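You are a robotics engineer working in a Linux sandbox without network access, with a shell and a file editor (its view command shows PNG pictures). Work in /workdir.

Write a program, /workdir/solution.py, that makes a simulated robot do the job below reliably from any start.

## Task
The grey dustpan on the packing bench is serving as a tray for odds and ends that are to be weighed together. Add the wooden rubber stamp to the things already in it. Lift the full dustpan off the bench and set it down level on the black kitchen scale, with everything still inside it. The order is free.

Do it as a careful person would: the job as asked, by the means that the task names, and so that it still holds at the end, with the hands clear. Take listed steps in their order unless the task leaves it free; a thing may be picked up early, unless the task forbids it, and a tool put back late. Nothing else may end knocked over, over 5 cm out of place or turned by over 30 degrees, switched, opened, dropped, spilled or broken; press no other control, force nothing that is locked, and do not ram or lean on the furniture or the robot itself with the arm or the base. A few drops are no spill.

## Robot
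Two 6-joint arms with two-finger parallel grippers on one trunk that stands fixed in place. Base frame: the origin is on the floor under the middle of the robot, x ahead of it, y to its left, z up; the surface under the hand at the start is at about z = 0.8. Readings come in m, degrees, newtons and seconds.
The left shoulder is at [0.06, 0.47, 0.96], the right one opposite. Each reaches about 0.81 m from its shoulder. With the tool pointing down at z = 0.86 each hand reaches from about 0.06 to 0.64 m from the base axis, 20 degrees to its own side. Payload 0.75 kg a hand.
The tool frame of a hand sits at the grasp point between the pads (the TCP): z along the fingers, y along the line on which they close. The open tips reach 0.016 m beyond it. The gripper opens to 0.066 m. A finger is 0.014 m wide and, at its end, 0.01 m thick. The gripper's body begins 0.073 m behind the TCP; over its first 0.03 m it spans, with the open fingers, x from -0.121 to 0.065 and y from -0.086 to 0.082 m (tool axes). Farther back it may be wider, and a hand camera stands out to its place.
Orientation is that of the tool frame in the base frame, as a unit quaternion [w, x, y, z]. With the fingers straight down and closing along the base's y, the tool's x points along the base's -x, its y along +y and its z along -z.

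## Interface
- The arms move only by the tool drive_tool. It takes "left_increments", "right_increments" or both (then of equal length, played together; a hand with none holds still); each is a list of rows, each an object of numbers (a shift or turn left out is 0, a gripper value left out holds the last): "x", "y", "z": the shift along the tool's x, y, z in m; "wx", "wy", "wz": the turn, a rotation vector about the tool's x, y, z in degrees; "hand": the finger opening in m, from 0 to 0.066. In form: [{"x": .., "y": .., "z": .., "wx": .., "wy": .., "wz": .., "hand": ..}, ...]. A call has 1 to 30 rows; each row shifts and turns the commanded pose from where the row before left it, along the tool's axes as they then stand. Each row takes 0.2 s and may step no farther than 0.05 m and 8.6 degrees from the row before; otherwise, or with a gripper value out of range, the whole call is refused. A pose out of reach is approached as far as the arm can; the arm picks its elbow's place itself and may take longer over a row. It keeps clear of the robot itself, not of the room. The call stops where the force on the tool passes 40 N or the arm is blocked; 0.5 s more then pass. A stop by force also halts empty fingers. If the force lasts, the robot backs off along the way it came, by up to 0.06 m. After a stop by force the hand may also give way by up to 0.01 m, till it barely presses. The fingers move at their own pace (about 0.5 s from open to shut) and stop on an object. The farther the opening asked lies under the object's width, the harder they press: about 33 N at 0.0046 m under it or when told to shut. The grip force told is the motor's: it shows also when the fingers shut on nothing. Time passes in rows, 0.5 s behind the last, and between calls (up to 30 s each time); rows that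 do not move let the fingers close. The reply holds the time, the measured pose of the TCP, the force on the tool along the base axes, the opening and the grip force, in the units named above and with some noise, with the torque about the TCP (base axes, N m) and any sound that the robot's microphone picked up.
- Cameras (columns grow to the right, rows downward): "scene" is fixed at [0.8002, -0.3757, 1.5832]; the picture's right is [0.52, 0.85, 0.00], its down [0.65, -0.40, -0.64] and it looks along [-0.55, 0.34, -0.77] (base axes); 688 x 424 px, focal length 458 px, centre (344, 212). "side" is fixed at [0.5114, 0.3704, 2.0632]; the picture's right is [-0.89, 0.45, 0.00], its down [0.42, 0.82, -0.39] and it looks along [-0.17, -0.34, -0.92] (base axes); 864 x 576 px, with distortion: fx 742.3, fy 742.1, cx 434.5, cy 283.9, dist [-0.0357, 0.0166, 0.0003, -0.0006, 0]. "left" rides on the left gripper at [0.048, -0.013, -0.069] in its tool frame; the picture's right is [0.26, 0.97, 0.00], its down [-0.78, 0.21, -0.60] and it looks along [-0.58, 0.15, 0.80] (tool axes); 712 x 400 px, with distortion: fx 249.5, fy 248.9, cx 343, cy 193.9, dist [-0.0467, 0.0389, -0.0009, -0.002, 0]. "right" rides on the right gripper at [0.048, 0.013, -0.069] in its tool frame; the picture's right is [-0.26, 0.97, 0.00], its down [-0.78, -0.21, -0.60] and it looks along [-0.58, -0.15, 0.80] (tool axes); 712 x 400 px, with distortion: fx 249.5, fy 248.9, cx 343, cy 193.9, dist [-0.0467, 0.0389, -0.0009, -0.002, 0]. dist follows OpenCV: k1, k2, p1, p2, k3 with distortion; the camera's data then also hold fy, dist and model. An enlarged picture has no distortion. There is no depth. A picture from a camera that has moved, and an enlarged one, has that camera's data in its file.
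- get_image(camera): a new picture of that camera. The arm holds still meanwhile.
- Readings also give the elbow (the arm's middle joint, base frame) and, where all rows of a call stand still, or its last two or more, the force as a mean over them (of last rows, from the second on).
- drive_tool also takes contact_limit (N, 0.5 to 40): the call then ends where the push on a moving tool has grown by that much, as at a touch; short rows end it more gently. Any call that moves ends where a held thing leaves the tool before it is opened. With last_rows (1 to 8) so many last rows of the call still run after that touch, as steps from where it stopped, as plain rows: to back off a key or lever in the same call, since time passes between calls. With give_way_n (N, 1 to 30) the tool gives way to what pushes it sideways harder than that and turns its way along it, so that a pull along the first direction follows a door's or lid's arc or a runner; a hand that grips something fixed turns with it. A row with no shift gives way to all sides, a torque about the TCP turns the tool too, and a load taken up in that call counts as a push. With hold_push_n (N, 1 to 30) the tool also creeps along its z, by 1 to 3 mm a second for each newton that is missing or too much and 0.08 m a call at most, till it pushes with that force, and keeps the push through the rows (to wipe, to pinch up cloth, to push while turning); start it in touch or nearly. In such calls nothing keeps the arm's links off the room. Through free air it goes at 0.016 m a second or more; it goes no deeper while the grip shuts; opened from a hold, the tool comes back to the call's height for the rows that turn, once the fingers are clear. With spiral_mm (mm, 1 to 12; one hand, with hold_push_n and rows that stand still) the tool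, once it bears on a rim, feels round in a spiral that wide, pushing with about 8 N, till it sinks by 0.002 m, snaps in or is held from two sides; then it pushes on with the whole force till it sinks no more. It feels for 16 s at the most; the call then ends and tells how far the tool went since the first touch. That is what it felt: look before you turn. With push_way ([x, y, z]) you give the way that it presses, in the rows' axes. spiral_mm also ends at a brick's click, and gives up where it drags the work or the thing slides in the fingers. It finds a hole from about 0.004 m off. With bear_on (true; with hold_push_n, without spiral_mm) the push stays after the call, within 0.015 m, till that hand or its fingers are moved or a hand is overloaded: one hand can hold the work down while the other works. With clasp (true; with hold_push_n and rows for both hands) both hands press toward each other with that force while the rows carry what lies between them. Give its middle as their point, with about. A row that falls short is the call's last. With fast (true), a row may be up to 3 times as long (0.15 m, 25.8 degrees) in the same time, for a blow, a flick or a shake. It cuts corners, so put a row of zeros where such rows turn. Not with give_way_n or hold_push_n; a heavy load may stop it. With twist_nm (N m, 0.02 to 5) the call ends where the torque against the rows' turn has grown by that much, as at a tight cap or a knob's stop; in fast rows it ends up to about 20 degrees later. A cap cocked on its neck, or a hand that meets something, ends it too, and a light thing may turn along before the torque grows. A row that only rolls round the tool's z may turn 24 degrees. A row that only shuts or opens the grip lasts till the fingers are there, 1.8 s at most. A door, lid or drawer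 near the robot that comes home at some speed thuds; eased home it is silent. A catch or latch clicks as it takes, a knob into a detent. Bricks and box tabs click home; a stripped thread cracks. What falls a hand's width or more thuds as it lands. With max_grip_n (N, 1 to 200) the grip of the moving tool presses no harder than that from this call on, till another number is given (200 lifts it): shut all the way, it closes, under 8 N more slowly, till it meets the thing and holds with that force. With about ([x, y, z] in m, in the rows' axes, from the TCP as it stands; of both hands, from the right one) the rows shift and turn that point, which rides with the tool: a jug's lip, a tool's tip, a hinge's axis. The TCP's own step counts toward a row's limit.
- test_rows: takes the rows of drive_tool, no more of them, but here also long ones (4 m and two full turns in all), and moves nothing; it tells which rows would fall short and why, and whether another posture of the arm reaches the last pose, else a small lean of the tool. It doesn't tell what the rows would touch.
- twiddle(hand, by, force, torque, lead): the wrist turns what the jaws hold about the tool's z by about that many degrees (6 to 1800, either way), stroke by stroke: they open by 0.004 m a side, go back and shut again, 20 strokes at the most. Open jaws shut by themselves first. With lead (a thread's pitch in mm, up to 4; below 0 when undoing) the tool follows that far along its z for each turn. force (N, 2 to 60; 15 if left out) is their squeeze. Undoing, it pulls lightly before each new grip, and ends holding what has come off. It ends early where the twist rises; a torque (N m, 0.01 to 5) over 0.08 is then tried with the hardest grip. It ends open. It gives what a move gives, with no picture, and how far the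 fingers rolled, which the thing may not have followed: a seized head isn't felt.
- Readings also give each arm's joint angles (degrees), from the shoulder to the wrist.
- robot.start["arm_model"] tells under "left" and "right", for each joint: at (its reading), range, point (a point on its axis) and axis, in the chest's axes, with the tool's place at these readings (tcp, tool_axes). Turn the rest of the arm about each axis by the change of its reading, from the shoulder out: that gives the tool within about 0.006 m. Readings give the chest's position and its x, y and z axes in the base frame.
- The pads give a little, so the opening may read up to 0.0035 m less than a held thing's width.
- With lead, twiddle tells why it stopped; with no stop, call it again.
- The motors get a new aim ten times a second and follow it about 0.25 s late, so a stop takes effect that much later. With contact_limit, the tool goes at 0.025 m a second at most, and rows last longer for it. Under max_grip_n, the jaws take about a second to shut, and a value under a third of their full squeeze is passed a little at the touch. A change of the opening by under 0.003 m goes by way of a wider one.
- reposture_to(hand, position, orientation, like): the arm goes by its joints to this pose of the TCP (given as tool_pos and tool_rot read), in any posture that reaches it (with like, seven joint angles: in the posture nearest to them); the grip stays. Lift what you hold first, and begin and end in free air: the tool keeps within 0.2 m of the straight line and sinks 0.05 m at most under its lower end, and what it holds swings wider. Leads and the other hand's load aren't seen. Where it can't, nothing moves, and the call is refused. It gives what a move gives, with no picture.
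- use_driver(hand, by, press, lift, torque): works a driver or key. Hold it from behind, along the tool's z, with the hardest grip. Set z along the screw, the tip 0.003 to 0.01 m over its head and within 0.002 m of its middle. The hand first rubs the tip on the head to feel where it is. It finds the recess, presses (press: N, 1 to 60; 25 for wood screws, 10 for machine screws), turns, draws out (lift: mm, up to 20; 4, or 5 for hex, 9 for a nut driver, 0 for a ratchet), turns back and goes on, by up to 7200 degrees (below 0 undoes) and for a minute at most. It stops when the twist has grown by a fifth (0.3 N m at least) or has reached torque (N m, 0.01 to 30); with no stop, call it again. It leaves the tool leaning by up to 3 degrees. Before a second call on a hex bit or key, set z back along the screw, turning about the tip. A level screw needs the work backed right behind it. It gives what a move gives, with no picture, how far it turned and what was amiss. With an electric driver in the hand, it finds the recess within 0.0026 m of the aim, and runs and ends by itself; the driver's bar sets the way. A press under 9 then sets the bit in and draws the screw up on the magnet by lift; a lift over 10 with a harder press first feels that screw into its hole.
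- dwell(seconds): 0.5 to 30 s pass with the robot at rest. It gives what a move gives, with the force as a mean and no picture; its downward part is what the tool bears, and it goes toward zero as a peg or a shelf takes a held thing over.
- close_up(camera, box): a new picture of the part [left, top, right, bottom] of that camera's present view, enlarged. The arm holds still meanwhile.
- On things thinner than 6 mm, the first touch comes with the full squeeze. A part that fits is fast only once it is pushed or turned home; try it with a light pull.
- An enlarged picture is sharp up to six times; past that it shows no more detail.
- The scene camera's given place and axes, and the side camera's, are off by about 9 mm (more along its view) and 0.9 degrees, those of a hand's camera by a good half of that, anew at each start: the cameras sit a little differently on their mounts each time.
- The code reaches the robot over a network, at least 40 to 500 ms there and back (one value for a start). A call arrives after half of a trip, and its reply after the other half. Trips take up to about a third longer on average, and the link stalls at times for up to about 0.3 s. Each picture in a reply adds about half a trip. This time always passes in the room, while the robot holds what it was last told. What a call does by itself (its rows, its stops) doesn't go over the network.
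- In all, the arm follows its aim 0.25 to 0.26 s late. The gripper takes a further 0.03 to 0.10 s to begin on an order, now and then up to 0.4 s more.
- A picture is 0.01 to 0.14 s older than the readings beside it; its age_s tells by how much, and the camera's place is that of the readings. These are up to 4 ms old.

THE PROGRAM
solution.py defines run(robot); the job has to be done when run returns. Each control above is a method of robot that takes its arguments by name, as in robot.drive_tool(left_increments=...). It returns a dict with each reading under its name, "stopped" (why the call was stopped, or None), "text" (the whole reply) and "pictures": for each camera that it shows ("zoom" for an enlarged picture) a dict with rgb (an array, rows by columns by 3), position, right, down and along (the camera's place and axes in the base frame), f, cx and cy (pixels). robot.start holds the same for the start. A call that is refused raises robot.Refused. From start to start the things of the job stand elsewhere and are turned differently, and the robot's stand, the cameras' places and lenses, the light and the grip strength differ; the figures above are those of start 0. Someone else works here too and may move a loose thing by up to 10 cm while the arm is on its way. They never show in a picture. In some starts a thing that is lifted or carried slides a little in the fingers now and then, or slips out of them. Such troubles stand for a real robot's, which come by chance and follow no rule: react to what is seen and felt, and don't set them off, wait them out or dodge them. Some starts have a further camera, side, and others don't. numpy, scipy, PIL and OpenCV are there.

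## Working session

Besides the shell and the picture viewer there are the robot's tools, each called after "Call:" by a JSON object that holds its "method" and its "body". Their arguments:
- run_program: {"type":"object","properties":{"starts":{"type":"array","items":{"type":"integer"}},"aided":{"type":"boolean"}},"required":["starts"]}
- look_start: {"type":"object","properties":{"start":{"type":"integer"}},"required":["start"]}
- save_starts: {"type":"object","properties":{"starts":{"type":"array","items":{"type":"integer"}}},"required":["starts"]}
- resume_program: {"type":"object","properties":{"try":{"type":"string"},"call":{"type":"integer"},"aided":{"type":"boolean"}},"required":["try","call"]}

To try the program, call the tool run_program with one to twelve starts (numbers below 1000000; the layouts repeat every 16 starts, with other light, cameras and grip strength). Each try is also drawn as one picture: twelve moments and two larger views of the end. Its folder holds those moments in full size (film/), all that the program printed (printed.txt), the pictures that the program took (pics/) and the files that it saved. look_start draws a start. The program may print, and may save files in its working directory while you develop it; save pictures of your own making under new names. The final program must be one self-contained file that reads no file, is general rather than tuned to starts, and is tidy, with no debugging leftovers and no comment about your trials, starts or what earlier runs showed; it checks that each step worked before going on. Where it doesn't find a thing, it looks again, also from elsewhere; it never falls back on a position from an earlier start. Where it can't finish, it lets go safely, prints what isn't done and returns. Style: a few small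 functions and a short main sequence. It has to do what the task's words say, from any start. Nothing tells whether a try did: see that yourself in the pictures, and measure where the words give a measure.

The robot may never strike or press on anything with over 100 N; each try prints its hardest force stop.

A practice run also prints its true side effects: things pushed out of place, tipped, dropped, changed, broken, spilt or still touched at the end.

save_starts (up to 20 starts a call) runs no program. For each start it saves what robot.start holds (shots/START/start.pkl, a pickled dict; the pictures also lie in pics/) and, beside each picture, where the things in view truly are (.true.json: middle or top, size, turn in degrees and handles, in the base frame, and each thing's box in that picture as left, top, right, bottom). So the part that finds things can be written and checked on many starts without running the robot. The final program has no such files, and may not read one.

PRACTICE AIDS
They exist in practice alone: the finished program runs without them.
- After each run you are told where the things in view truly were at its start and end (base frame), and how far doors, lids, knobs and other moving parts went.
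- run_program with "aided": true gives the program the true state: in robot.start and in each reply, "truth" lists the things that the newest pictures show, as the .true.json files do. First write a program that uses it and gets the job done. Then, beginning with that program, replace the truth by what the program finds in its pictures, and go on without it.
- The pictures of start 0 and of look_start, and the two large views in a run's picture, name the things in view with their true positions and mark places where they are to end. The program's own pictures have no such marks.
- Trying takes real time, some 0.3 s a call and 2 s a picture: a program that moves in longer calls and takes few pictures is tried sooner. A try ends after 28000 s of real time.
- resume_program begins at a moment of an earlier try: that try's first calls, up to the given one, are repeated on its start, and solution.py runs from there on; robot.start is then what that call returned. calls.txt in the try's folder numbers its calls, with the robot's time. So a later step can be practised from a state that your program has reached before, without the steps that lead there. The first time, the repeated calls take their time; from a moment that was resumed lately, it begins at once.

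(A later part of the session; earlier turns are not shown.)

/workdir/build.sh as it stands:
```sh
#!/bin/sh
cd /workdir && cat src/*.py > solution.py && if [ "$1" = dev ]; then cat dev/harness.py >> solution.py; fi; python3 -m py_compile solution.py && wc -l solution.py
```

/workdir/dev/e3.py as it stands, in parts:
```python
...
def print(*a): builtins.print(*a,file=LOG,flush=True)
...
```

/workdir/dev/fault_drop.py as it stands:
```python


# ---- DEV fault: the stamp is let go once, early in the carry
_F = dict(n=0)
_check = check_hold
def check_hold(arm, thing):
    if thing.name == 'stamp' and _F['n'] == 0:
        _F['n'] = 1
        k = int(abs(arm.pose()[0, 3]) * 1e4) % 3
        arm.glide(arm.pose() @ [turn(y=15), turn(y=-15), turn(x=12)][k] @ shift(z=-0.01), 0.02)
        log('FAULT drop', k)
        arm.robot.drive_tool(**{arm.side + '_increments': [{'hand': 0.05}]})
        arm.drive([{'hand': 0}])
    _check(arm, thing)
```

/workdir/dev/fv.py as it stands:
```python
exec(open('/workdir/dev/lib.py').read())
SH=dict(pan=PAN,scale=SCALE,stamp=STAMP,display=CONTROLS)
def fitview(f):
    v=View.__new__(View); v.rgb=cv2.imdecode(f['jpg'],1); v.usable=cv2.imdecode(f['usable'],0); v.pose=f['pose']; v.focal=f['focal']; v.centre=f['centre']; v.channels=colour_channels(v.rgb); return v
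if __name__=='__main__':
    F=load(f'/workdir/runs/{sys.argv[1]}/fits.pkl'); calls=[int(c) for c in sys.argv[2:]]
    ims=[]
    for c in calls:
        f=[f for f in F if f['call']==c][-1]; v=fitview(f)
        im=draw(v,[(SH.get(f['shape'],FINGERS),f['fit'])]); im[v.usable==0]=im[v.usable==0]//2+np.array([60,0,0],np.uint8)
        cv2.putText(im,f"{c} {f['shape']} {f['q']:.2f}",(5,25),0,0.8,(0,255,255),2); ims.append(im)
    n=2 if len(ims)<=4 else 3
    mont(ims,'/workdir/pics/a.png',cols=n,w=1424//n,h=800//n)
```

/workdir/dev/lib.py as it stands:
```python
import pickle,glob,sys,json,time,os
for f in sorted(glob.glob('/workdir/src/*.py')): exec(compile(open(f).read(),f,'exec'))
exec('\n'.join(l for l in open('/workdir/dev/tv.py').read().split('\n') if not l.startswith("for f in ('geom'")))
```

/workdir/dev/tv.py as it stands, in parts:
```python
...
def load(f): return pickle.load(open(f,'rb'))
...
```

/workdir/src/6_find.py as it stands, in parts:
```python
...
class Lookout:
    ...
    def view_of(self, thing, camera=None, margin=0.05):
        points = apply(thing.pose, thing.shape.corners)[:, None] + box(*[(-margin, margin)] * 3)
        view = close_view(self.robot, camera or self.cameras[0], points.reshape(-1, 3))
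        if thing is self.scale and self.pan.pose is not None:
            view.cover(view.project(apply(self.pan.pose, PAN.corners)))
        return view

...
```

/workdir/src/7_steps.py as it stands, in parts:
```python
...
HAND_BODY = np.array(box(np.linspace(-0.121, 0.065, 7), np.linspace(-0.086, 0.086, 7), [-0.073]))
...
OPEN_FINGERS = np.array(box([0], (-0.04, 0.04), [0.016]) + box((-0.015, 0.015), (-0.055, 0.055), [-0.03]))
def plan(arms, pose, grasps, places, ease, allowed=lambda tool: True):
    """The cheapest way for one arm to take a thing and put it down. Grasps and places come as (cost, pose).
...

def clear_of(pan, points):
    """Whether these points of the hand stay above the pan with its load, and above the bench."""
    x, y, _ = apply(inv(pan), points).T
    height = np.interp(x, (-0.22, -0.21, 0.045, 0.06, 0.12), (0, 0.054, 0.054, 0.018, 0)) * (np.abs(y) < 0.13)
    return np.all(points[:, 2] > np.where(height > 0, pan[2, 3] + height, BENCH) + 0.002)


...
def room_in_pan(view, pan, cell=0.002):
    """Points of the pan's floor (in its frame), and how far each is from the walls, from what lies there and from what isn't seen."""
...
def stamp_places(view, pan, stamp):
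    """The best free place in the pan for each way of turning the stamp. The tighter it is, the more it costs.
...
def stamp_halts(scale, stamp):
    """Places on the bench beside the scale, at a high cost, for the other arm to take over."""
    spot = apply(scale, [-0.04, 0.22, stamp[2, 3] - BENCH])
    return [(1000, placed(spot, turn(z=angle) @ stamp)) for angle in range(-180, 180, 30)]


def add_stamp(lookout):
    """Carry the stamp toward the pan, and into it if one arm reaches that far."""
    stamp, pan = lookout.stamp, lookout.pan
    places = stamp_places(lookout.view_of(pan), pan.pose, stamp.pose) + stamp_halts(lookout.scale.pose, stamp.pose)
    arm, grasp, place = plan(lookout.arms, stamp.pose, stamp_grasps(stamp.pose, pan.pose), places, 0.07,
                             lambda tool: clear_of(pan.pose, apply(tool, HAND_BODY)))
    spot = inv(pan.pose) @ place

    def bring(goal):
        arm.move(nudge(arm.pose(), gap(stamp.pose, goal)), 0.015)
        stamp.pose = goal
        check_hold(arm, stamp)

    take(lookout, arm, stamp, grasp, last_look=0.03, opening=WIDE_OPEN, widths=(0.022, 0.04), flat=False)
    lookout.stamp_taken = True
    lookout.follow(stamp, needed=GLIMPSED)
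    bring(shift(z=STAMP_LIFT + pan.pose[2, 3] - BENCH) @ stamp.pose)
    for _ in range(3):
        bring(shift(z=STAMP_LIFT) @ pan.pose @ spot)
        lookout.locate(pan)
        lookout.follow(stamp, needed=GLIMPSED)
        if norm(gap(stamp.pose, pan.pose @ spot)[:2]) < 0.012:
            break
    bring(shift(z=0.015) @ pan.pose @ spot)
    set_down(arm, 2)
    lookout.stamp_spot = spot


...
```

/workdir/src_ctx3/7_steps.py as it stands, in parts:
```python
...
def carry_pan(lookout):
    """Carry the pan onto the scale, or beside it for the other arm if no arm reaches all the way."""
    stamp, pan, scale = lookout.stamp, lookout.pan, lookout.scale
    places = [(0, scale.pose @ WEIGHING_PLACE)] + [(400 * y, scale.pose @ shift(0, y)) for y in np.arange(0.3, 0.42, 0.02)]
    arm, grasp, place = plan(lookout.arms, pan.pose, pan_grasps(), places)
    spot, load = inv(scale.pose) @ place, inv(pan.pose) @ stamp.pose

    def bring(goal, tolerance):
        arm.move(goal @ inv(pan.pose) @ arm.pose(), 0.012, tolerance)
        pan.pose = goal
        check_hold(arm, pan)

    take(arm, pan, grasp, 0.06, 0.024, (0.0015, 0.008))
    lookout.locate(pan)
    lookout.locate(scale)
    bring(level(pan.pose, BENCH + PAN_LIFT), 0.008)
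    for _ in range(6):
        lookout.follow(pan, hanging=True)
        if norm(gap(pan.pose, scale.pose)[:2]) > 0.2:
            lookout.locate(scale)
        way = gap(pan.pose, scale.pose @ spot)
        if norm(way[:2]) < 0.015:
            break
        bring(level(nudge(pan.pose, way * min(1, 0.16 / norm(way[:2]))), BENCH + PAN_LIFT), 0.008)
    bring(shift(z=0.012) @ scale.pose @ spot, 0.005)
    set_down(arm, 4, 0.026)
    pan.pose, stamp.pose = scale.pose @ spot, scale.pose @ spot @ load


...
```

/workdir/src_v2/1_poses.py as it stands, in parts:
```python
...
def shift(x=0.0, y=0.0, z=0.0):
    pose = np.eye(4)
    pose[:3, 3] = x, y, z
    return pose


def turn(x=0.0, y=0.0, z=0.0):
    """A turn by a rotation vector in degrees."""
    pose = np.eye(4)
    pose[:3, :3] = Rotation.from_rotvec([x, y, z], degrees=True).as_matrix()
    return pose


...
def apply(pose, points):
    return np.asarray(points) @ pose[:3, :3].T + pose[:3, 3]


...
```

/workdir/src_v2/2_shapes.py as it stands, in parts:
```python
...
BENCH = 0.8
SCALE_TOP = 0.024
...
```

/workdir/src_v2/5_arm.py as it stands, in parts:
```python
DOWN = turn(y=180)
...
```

```bash
cd /workdir; dev/lg.sh 030_start329 22 40; echo; cat dev/t43.py; echo; cat dev/t46.py; cat dev/lg.sh
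```

```text
[ 22 44.8] left move (448 -63 881 | -17.7 -42.6 -42.6) n=1 miss=[-0.8 -1.7 0.3 0.1 0.1 0.3] w=0.0658 g=0.1 Fz 0.1]
[ 23 44.8] fit stamp left q=0.65 (462 -77 860 | 2.7 -1.9 164.7) d[-1 1 1 0 0 -1] T yaw -13.0 tilt 0 h[0.459, -0.071, 0.861]
[ 24 47.5] left grip 0.066 moved=[ 0.9 -0.6 0.2 -0.2 -0.1 -0.1] w=0.0658 g=0.0 Fz 2.4]
[ 25 48.7] left move (462 -77 860 | -17.7 -42.6 -42.6) n=1 miss=[ 0.2 1.7 -1. 0.2 0.2 0.2] w=0.0658 g=0.2 Fz 1.3]
[ 26 49.9] left grip 0 moved=[ 1. -0.4 0.3 0. -0.2 -0.3] w=0.0295 g=33.1 Fz 3.2]
[ 27 49.9] fit stamp side q=0.50 (459 -60 831 | 1.4 1.6 166.1) d[ 3 2 -1 0 0 -1] T yaw -13.0 tilt 0 h[0.461, -0.07, 0.861]
[ 27 49.9] fit stamp side q=0.50 (458 -61 832 | 1.4 1.4 166.1) d[ 3 1 0 0 0 -1] T yaw -13.0 tilt 0 h[0.461, -0.07, 0.861]
[ 29 56.1] left move (463 -76 932 | -17.5 -42.6 -42.7) n=2 miss=[2.2 0.3 1.2 0.1 0.2 0.2] w=0.0295 g=32.8 Fz -5.9]
[ 30 57.5] FAULT drop 0
[ 32 61.3] PRINT Looking again, since the stamp slipped out of the fingers.
[ 33 62.7] left grip 0.0251 moved=[ 0.5 0. -3.1 -0.1 0. -0.1] w=0.0252 g=0.1 Fz 6.4]
[ 34 64.0] STOPPED stopped in row 4 (left hand): the force on the tool passed its limit at 40 N 
[ 34 64.0] PRINT Looking again, since the left arm was stopped: stopped in row 4 (left hand): the force on the tool passed its limit at 40 N 
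[ 36 69.7] left move (240 470 1130 | 0.0 -30.0 0.0) n=2 miss=[-0.6 0.5 0.3 -0.4 -0. 0.1] w=0.0252 g=0.1 Fz -9.5]
[ 37 69.7] fit pan side q=0.72 (443 145 788 | -0.1 -0.6 -0.2) d[0 0 0 0 0 0] T top[0.45, 0.137, 0.805] yaw 0.0 tilt 0 h[0.293, 0.137, 0.849]
[ 37 69.7] fit pan side q=0.72 (443 146 788 | 0.0 -0.6 -0.2) d[0 0 0 0 0 0] T top[0.45, 0.137, 0.805] yaw 0.0 tilt 0 h[0.293, 0.137, 0.849]
[ 38 69.7] fit scale side q=0.86 (417 -298 797 | -1.0 0.2 0.1) d[0 0 0 0 0 0] T yaw 0.0 tilt 0 c[0.425, -0.3, 0.812]
[ 38 69.7] fit scale side q=0.86 (417 -298 797 | -0.9 0.2 0.0) d[0 0 0 0 0 0] T yaw 0.0 tilt 0 c[0.425, -0.3, 0.812]
[ 39 69.7] fit pan side q=0.72 (443 145 788 | -0.0 -0.6 -0.1) d[ 2 6 -12 0 -1 0] T top[0.45, 0.137, 0.805] yaw 0.0 tilt 0 h[0.293, 0.137, 0.849]
[ 40 69.7] fit stamp side q=0.70 (419 -45 853 | 0.7 0.2 -23.7) T yaw -24.0 tilt 0 h[0.426, -0.048, 0.861]
[ 40 69.7] fit stamp side q=0.31 (403 -41 817 | -116.7 44.4 91.7) T yaw -24.0 tilt 0 h[0.426, -0.048, 0.861]

# planned stamp place vs true load, with the true poses, for all shots
exec(open('/workdir/dev/lib.py').read())
from multiprocessing import Pool
if len(sys.argv)>1: exec(open(sys.argv[1]).read())
def dist_load(p): return np.minimum(norm(p-[0,0.06],axis=-1)-0.042, norm(p-np.stack([np.full(p.shape[:-1],0.025),np.clip(p[...,1],-0.11,0.01)],-1),axis=-1)-0.009)
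def clearance(pan,place):
    p=apply(inv(pan)@place,rounded_box(0.0315,0.0152,0.0035,[0]))[:,:2]; p=np.r_[p,(p+np.roll(p,1,0))/2]
    return dist_load(p).min()
def room_in_pan(view,pan,cell=0.002):
    floor = pan_floor((-0.044, 0.072), (-0.076, 0.12), cell)
    free=dist_load(floor[...,:2])>0
    return floor, cell * ndimage.distance_transform_edt(np.pad(free, 1))[1:-1, 1:-1]
class R: pass
def job(s):
    S=load(f'/workdir/shots/{s}/start.pkl'); r=R(); r.start=S
    P=shot_truth(s)
    if not all(k in P for k in('pan','scale','stamp')): return (s,'?')
    arms=[Arm(r,'right'),Arm(r,'left')]; pan,scale,stamp=P['pan'],P['scale'],P['stamp']
    places=stamp_places(None,pan,stamp)
    arm,grasp,place=plan(arms,stamp,stamp_grasps(stamp,pan),places+stamp_halts(scale,stamp),0.07,lambda tool: clear_of(pan,apply(tool,HAND_BODY)))
    c=[c for c,p in places if p is place]
    rel=inv(pan)@place
    return s%16,s,arm.side[0],'cost %.0f'%c[0] if c else 'halt','best %.0f'%min(c for c,p in places),'clear %.0f'%(1e3*clearance(pan,place)),(rel[:2,3]*1e3).round().tolist(),'yaw %.0f'%yaw(rel),'turn %.0f'%gap(stamp,place)[5],'pitch %.0f'%(180-tilt(stamp@grasp)),'slack %.0f %.0f'%(1e3*arm.slack(stamp@grasp),1e3*arm.slack(place@grasp))
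if __name__=='__main__':
    for r in sorted(Pool(2).map(job,range(32)),key=lambda r:r[:2] if len(r)>2 else (99,r[0])): print(*r)

# full plan with real first-survey pan views; clearance from the true load
exec(open('/workdir/dev/fv.py').read().split("if __name__")[0])
from multiprocessing import Pool
import re
def dist_load(p): return np.minimum(norm(p-[0,0.06],axis=-1)-0.042, norm(p-np.stack([np.full(p.shape[:-1],0.025),np.clip(p[...,1],-0.11,0.01)],-1),axis=-1)-0.009)
def clearance(pan,place):
    p=apply(inv(pan)@place,rounded_box(0.0315,0.0152,0.0035,[0]))[:,:2]; p=np.r_[p,(p+np.roll(p,1,0))/2]
    return dist_load(p).min()
class R: pass
def judge(v,fit,s,tag):
    r=R(); r.start=load(f'/workdir/shots/{s%16}/start.pkl'); P=shot_truth(s%16); arms=[Arm(r,'right'),Arm(r,'left')]
    pan=at_rest(v,fit,level(fit,BENCH)); off=pan@inv(P['pan']); stamp,scale=off@P['stamp'],off@P['scale']
    places=stamp_places(v,pan,stamp)
    arm,grasp,place=plan(arms,stamp,stamp_grasps(stamp,pan),places+stamp_halts(scale,stamp),0.07,lambda tool: clear_of(pan,apply(tool,HAND_BODY)))
    rel=inv(pan)@place
    return tag,round(1e3*clearance(pan,place)),round(1e3*rel[0,3]),round(1e3*rel[1,3]),round(abs(yaw(rel)%180-90)),round(1e3*min(arm.slack(stamp@grasp),arm.slack(place@grasp)))
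def job(d):
    out=[]; s=int(re.search(r'\d+$',d).group())
    if 'shots' in d:
        S=load(d+'/start.pkl')
        if 'side' in S['pictures']:
            v=View(S['pictures']['side'])
            for p in find_pan(v,1):
                p,q=search(v,PAN,[p]*2,spread(0.02,0.015,2,5))
                if q>0.66: out.append(judge(v,p,s,d[-8:]+'side'))
        return out
    if not os.path.exists(d+'/fits.pkl'): return out
    seen=set()
    for f in load(d+'/fits.pkl'):
        if f['call']<12 and f['shape']=='pan' and abs(f['spread'][0]-0.035)<1e-9 and f['tag'] not in seen and f['q']>0.5:
            seen.add(f['tag']); out.append(judge(fitview(f),f['fit'],s,d[-12:]+f['tag']))
    return out
if __name__=='__main__':
    Rs=sum(Pool(2).map(job,sorted(glob.glob('/workdir/runs/01[3-9]*')+glob.glob('/workdir/runs/02[01267]*')+glob.glob('/workdir/shots/*'))),[])
    for cam in ('scene','side'):
        A=np.array([r[1:] for r in Rs if r[0].endswith(cam)]); print(cam,len(A),'clearance,x,y,yaw off,slack\n',np.percentile(A,[0,5,50,95,100],axis=0).T)
    for r in Rs:
        if r[1]<9 or r[2]>0: print(*r)
#!/bin/sh
# compact log: lg.sh run from to
awk -v a=$2 -v b=$3 '{n=substr($0,2,3)+0} n>=a && n<=b' /workdir/runs/$1/log.txt | grep -v "fit other" | sed -e 's/ z\[[^]]*\]//' -e 's/ F=\[[^,]*,[^,]*,/ Fz/' -e 's/ [0-9.]*s TRUE/ T/' -e 's/  */ /g' -e 's/(the readings are.*//' -e 's/; the commanded pose.*//' -e 's/0\.0*\([0-9]\{3,4\}\)/&/g' | cut -c1-${4:-170}
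```

```bash
cd /workdir; python3 - <<'E'
import pickle, numpy as np
np.set_printoptions(precision=3, suppress=True, linewidth=200)
JL,S=pickle.load(open('runs/030_start329/moves.pkl','rb'))
for m in JL:
    if 26<=m['call']<=37:
        print(m['call'],m['side'],m['q'],m['pose'][:3,3],m['cmd'][:3,3],m['F'],m['n'],m['k'])
        if m['call']==34: print(m['text'])
print(S['arm_model']['left']['range'])
E
ls runs/030_start329 runs/030_start329/film; sed -n 25,40p runs/030_start329/calls.txt
```

```text
26 left [ 55.8  47.9  64.8 -19.2  24.1  25.2] [ 0.463 -0.076  0.86 ] [ 0.465 -0.075  0.856] [-5.5, 7.1, 3.2] 1 {}
28 left [ 55.7  45.2  61.  -13.6  33.2  19.2] [ 0.461 -0.072  0.896] [ 0.465 -0.075  0.928] [-1.8, 2.1, -9.4] 5 {}
29 left [ 55.7  42.9  59.5 -13.9  34.3  19.2] [ 0.465 -0.075  0.933] [ 0.466 -0.078  0.963] [7.0, -11.6, -5.9] 3 {}
30 left [55.4 51.5 30.4 -6.  66.  11.3] [ 0.459 -0.074  0.974] [ 0.462 -0.074  0.971] [-19.6, 28.1, -7.0] 4 {}
32 left [55.3 51.7 31.3 -5.8 65.2 11.1] [ 0.46  -0.075  0.967] [ 0.462 -0.074  0.971] [-4.8, 8.2, -3.5] 1 {}
33 left [55.3 51.7 31.9 -5.8 64.5 11.1] [ 0.46  -0.075  0.964] [ 0.462 -0.074  0.971] [14.7, -21.6, 6.4] 1 {}
34 left [55.3 49.3 35.2 -5.7 64.7 11.1] [ 0.454 -0.068  0.969] [ 0.439 -0.051  1.022] [-7.1, 11.3, 0.1] 6 {}
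clock: 64.0
left_tool_pos: [0.4544, -0.0683, 0.9689]
left_tool_rot: [0.248, 0.37, 0.889, -0.105]
left_force: [-7.1, 11.3, 0.1]
left_torque: [0.3, 0.14, 0.01]
left_gripper_width: 0.0252
left_gripper_force: 0.0
left_joint angles: [55.3, 49.3, 0.0, 35.2, -5.7, 64.7, 11.1]
left_elbow: [0.2116, 0.2494, 1.109]
right_tool_pos: [0.2387, -0.4712, 1.1303]
right_tool_rot: [0.261, 0.005, 0.965, 0.006]
right_force: [1.1, -0.6, -0.3]
right_torque: [0.0, -0.01, 0.02]
right_gripper_width: 0.066
right_gripper_force: 0.1
right_joint angles: [-2.5, -52.1, 0.0, 120.2, 1.9, 81.7, -1.7]
right_elbow: [-0.1365, -0.4601, 1.1914]
left joints allow a turn about the tool's z of: [180.0, -160.0]
chest position: [0.0, -0.0001, 0.9602]
chest axes: [[1.0, 0.0, 0.0], [0.0, 1.0, 0.0], [0.0, 0.0, 1.0]]
stops so far: 1, the hardest at 40 N
stopped in row 4 (left hand): the force on the tool passed its limit at 40 N (the readings are from after the stop); the commanded pose is now the measured one
35 left [ -0.6 -51.8 122.    1.1  80.6  -0.3] [0.241 0.468 1.12 ] [0.221 0.49  1.169] [3.2, -2.0, -9.4] 21 {}
36 left [ -1.2 -51.8 120.1   0.9  81.8  -0.8] [0.239 0.47  1.13 ] [0.219 0.492 1.179] [1.8, -1.2, -9.5] 1 {}
[[-175.0, 175.0], [-104.0, 70.0], [0.0, 0.0], [2.0, 178.0], [-175.0, 175.0], [-105.0, 126.0], [-175.0, 175.0]]
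runs/030_start329:
calls.txt
film
film.png
fits.pkl
log.txt
moves.pkl
pics
printed.txt
solution.py

runs/030_start329/film:
00_0s.png
01_19s.png
02_42s.png
03_69s.png
04_95s.png
05_116s.png
06_131s.png
07_159s.png
08_192s.png
09_233s.png
10_278s.png
11_295s.png
25 48.7 s drive_tool
26 49.9 s drive_tool
27 50.1 s close_up
28 54.8 s drive_tool
29 56.1 s drive_tool
30 57.5 s drive_tool
31 60.3 s drive_tool
32 61.3 s drive_tool
33 62.7 s drive_tool
34 64.0 s drive_tool
35 68.9 s drive_tool
36 69.7 s drive_tool
37 69.8 s close_up
38 71.0 s close_up
39 72.3 s close_up
40 73.6 s close_up
```

```bash
cd /workdir; python3 - <<'E'
import re
p='src/7_steps.py'; s=open(p).read()
old=s[s.index('def clear_of('):s.index('def room_in_pan(')]
new='''def clear_of(pan, scale, points):
    """Whether these points of the hand stay above the pan with its load, the scale and the bench."""
    x, y, _ = apply(inv(pan), points).T
    height = np.interp(x, (-0.22, -0.21, 0.045, 0.06, 0.12), (0, 0.054, 0.054, 0.018, 0)) * (np.abs(y) < 0.13)
    over_scale = np.all(np.abs(apply(inv(scale), points)[:, :2]) < (0.128, 0.148), axis=1)
    return np.all(points[:, 2] > np.where(height > 0, pan[2, 3] + height, BENCH + SCALE_TOP * over_scale) + 0.002)


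def stamp_grasps(stamp, pan, scale):
    """Ways to grip the knob from above. It costs to lean the hand, and to close it askew of a stamp that has fallen over."""
    knob = shift(*stamp[:2, 3], max(stamp[2, 3], BENCH + 0.023))
    grasps = []
    for heading, pitch in itertools.product(range(-180, 180, 15), range(0, 46, 5)):
        tool = knob @ turn(z=heading) @ turn(y=-pitch) @ DOWN
        askew = abs(tool[:3, 1] @ stamp[:3, 2])
        if askew < 0.7 and clear_of(pan, scale, apply(tool, np.r_[HAND_BODY, OPEN_FINGERS])):
            grasps.append((pitch + 200 * askew ** 2, inv(stamp) @ tool))
    return grasps


'''
s=s.replace(old,new)
s=s.replace('''    stamp, pan = lookout.stamp, lookout.pan
    places = stamp_places(lookout.view_of(pan), pan.pose, stamp.pose) + stamp_halts(lookout.scale.pose, stamp.pose)
    arm, grasp, place = plan(lookout.arms, stamp.pose, stamp_grasps(stamp.pose, pan.pose), places, 0.07,
                             lambda tool: clear_of(pan.pose, apply(tool, HAND_BODY)))
''','''    stamp, pan, scale = lookout.stamp, lookout.pan, lookout.scale
    places = stamp_places(lookout.view_of(pan), pan.pose, stamp.pose) + stamp_halts(scale.pose, stamp.pose)
    arm, grasp, place = plan(lookout.arms, stamp.pose, stamp_grasps(stamp.pose, pan.pose, scale.pose), places, 0.07,
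                             lambda tool: clear_of(pan.pose, scale.pose, apply(tool, HAND_BODY)))
''')
open(p,'w').write(s)
E
python3 dev/t43.py > /tmp/before.txt 2>&1 ; cat dev/lib.py | head -30; head -3 /tmp/before.txt
```

```text
import pickle,glob,sys,json,time,os
for f in sorted(glob.glob('/workdir/src/*.py')): exec(compile(open(f).read(),f,'exec'))
exec('\n'.join(l for l in open('/workdir/dev/tv.py').read().split('\n') if not l.startswith("for f in ('geom'")))
multiprocessing.pool.RemoteTraceback: 
"""
Traceback (most recent call last):
```

```bash
cd /workdir; sed -i 's/stamp_grasps(stamp,pan)/stamp_grasps(stamp,pan,scale)/; s/clear_of(pan,apply/clear_of(pan,scale,apply/' dev/t43.py dev/t46.py; python3 dev/t43.py > /tmp/after.txt 2>&1; cat > /tmp/noscale.py <<'E'
_c=clear_of
def clear_of(pan,scale,points): return _c(pan,shift(5,5),points)
E
python3 dev/t43.py /tmp/noscale.py > /tmp/before.txt 2>&1; diff /tmp/before.txt /tmp/after.txt && echo same; cat /tmp/after.txt
```

```text
same
0 0 l cost 69 best 69 clear 15 [-16.0, -30.0] yaw -86 turn 60 pitch 40 slack 73 189
0 16 l cost 69 best 69 clear 15 [-16.0, -30.0] yaw -86 turn 60 pitch 40 slack 74 190
1 1 r cost 66 best 66 clear 13 [-14.0, -28.0] yaw 87 turn 75 pitch 45 slack 164 75
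1 17 r cost 66 best 66 clear 13 [-14.0, -28.0] yaw 87 turn 75 pitch 45 slack 164 75
2 2 r cost 75 best 75 clear 14 [-16.0, -26.0] yaw -96 turn 60 pitch 40 slack 226 72
2 18 r cost 75 best 75 clear 14 [-16.0, -26.0] yaw -96 turn 60 pitch 40 slack 226 72
3 3 r cost 75 best 75 clear 14 [-16.0, -30.0] yaw 96 turn 15 pitch 45 slack 195 57
3 19 r cost 75 best 75 clear 14 [-16.0, -30.0] yaw 96 turn 15 pitch 45 slack 195 57
4 4 l cost 79 best 79 clear 13 [-16.0, -26.0] yaw -97 turn -75 pitch 20 slack 69 119
4 20 l cost 79 best 79 clear 13 [-16.0, -26.0] yaw -97 turn -75 pitch 20 slack 69 119
5 5 l cost 66 best 66 clear 15 [-16.0, -30.0] yaw -87 turn -75 pitch 20 slack 69 116
5 21 l cost 69 best 69 clear 15 [-16.0, -30.0] yaw -86 turn -75 pitch 20 slack 69 116
6 6 l cost 57 best 57 clear 15 [-14.0, -30.0] yaw -90 turn -15 pitch 45 slack 76 235
6 22 l cost 57 best 57 clear 15 [-14.0, -30.0] yaw -90 turn -15 pitch 45 slack 76 235
7 7 r cost 78 best 78 clear 13 [-16.0, -26.0] yaw 83 turn 30 pitch 45 slack 218 74
7 23 r cost 78 best 78 clear 13 [-16.0, -26.0] yaw 83 turn 30 pitch 45 slack 218 74
8 8 r cost 67 best 66 clear 15 [-16.0, -30.0] yaw 93 turn 105 pitch 45 slack 71 78
8 24 r cost 67 best 66 clear 15 [-16.0, -30.0] yaw 93 turn 105 pitch 45 slack 71 78
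9 9 l cost 64 best 64 clear 16 [-16.0, -30.0] yaw -88 turn -75 pitch 45 slack 71 98
9 25 l cost 64 best 64 clear 16 [-16.0, -30.0] yaw -88 turn -75 pitch 45 slack 71 98
10 10 r cost 72 best 72 clear 14 [-16.0, -30.0] yaw 95 turn -45 pitch 30 slack 133 78
10 26 r cost 72 best 72 clear 14 [-16.0, -30.0] yaw 95 turn -45 pitch 30 slack 133 78
11 11 l cost 72 best 72 clear 12 [-14.0, -28.0] yaw 85 turn 75 pitch 30 slack 77 191
11 27 l cost 72 best 72 clear 12 [-14.0, -28.0] yaw 85 turn 75 pitch 30 slack 77 191
12 12 r cost 68 best 68 clear 15 [-16.0, -30.0] yaw -86 turn 0 pitch 40 slack 131 69
12 28 r cost 68 best 68 clear 15 [-16.0, -30.0] yaw -86 turn 0 pitch 40 slack 131 69
13 13 r cost 74 best 74 clear 14 [-16.0, -26.0] yaw 84 turn -30 pitch 45 slack 152 73
13 29 r cost 74 best 74 clear 14 [-16.0, -26.0] yaw 84 turn -30 pitch 45 slack 152 73
14 14 l cost 66 best 66 clear 15 [-16.0, -30.0] yaw -87 turn 75 pitch 35 slack 83 154
14 30 l cost 66 best 66 clear 15 [-16.0, -30.0] yaw -87 turn 75 pitch 35 slack 83 154
15 15 l cost 79 best 79 clear 13 [-16.0, -30.0] yaw -83 turn -45 pitch 35 slack 83 193
15 31 l cost 79 best 79 clear 13 [-16.0, -30.0] yaw -83 turn -45 pitch 35 slack 83 193
```

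```bash
cd /workdir; ./build.sh dev; cat dev/fault_drop.py >> solution.py; python3 -m py_compile solution.py
```

```text
1070 solution.py
```

Call:
{"method": "run_program", "body": {"starts": [332], "aided": true}}

```text
start 332: the program ran to its end; ended at 264 s after 166 calls; force stops 0; side effects: none; picture: runs/031_start332/film.png
truly, at the start (base frame, m): rubber stamp middle [0.481, -0.05, 0.839], turned -86.0 degrees; dustpan top [0.4, 0.137, 0.805], turned 0.0 degrees; dustpan middle [0.362, 0.137, 0.832], turned 0.0 degrees; kitchen scale pan top [0.375, -0.282, 0.824], turned 0.0 degrees; empty tape core middle [0.4, 0.198, 0.828], turned -90.0 degrees; marker pen middle [0.425, 0.087, 0.813], turned -90.0 degrees; kitchen scale middle [0.375, -0.3, 0.812], turned 0.0 degrees; fragile label middle [0.548, -0.047, 0.801], turned -90.0 degrees; this way up label middle [0.548, -0.153, 0.801], turned -90.0 degrees; kitchen scale tare button middle [0.453, -0.406, 0.825], slid to -0.0 (shut 0.0, open 0.002); sponge middle [0.57, 0.34, 0.816]; heavy label middle [0.621, -0.047, 0.801], turned -90.0 degrees; label backing sheet middle [0.585, -0.1, 0.8], turned -90.0 degrees; packing slip middle [0.56, -0.312, 0.8]; spare tape roll middle [0.705, 0.11, 0.824], turned -90.0 degrees; checked label middle [0.621, -0.153, 0.801], turned -90.0 degrees
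truly, at the end (base frame, m): rubber stamp middle [0.358, -0.303, 0.843], turned 15.0 degrees; dustpan top [0.377, -0.258, 0.829], turned -1.0 degrees; dustpan middle [0.34, -0.257, 0.856], turned -1.0 degrees; kitchen scale pan top [0.375, -0.282, 0.824], turned 0.0 degrees; kitchen scale tare button middle [0.453, -0.406, 0.825], slid to -0.0 (shut 0.0, open 0.002); kitchen scale middle [0.375, -0.3, 0.812], turned 0.0 degrees; marker pen middle [0.443, -0.306, 0.836], turned -88.0 degrees; empty tape core middle [0.378, -0.198, 0.852], turned -91.0 degrees
truly, parts that move: kitchen scale tare button slides from 0 (shut) to 2 (open) mm: -0 at the start, -0 to -0 on the way, -0 at the end
Looking again, since the stamp slipped out of the fingers.
Done: the dustpan is on the scale, with the stamp and its other things in it.
```

```bash
cd /workdir; ./build.sh; cp -r src src_v3; cp solution.py solution_clean_v3.py; grep -n "DEV\|pickle\|open(" solution.py
```

```text
976 solution.py
```

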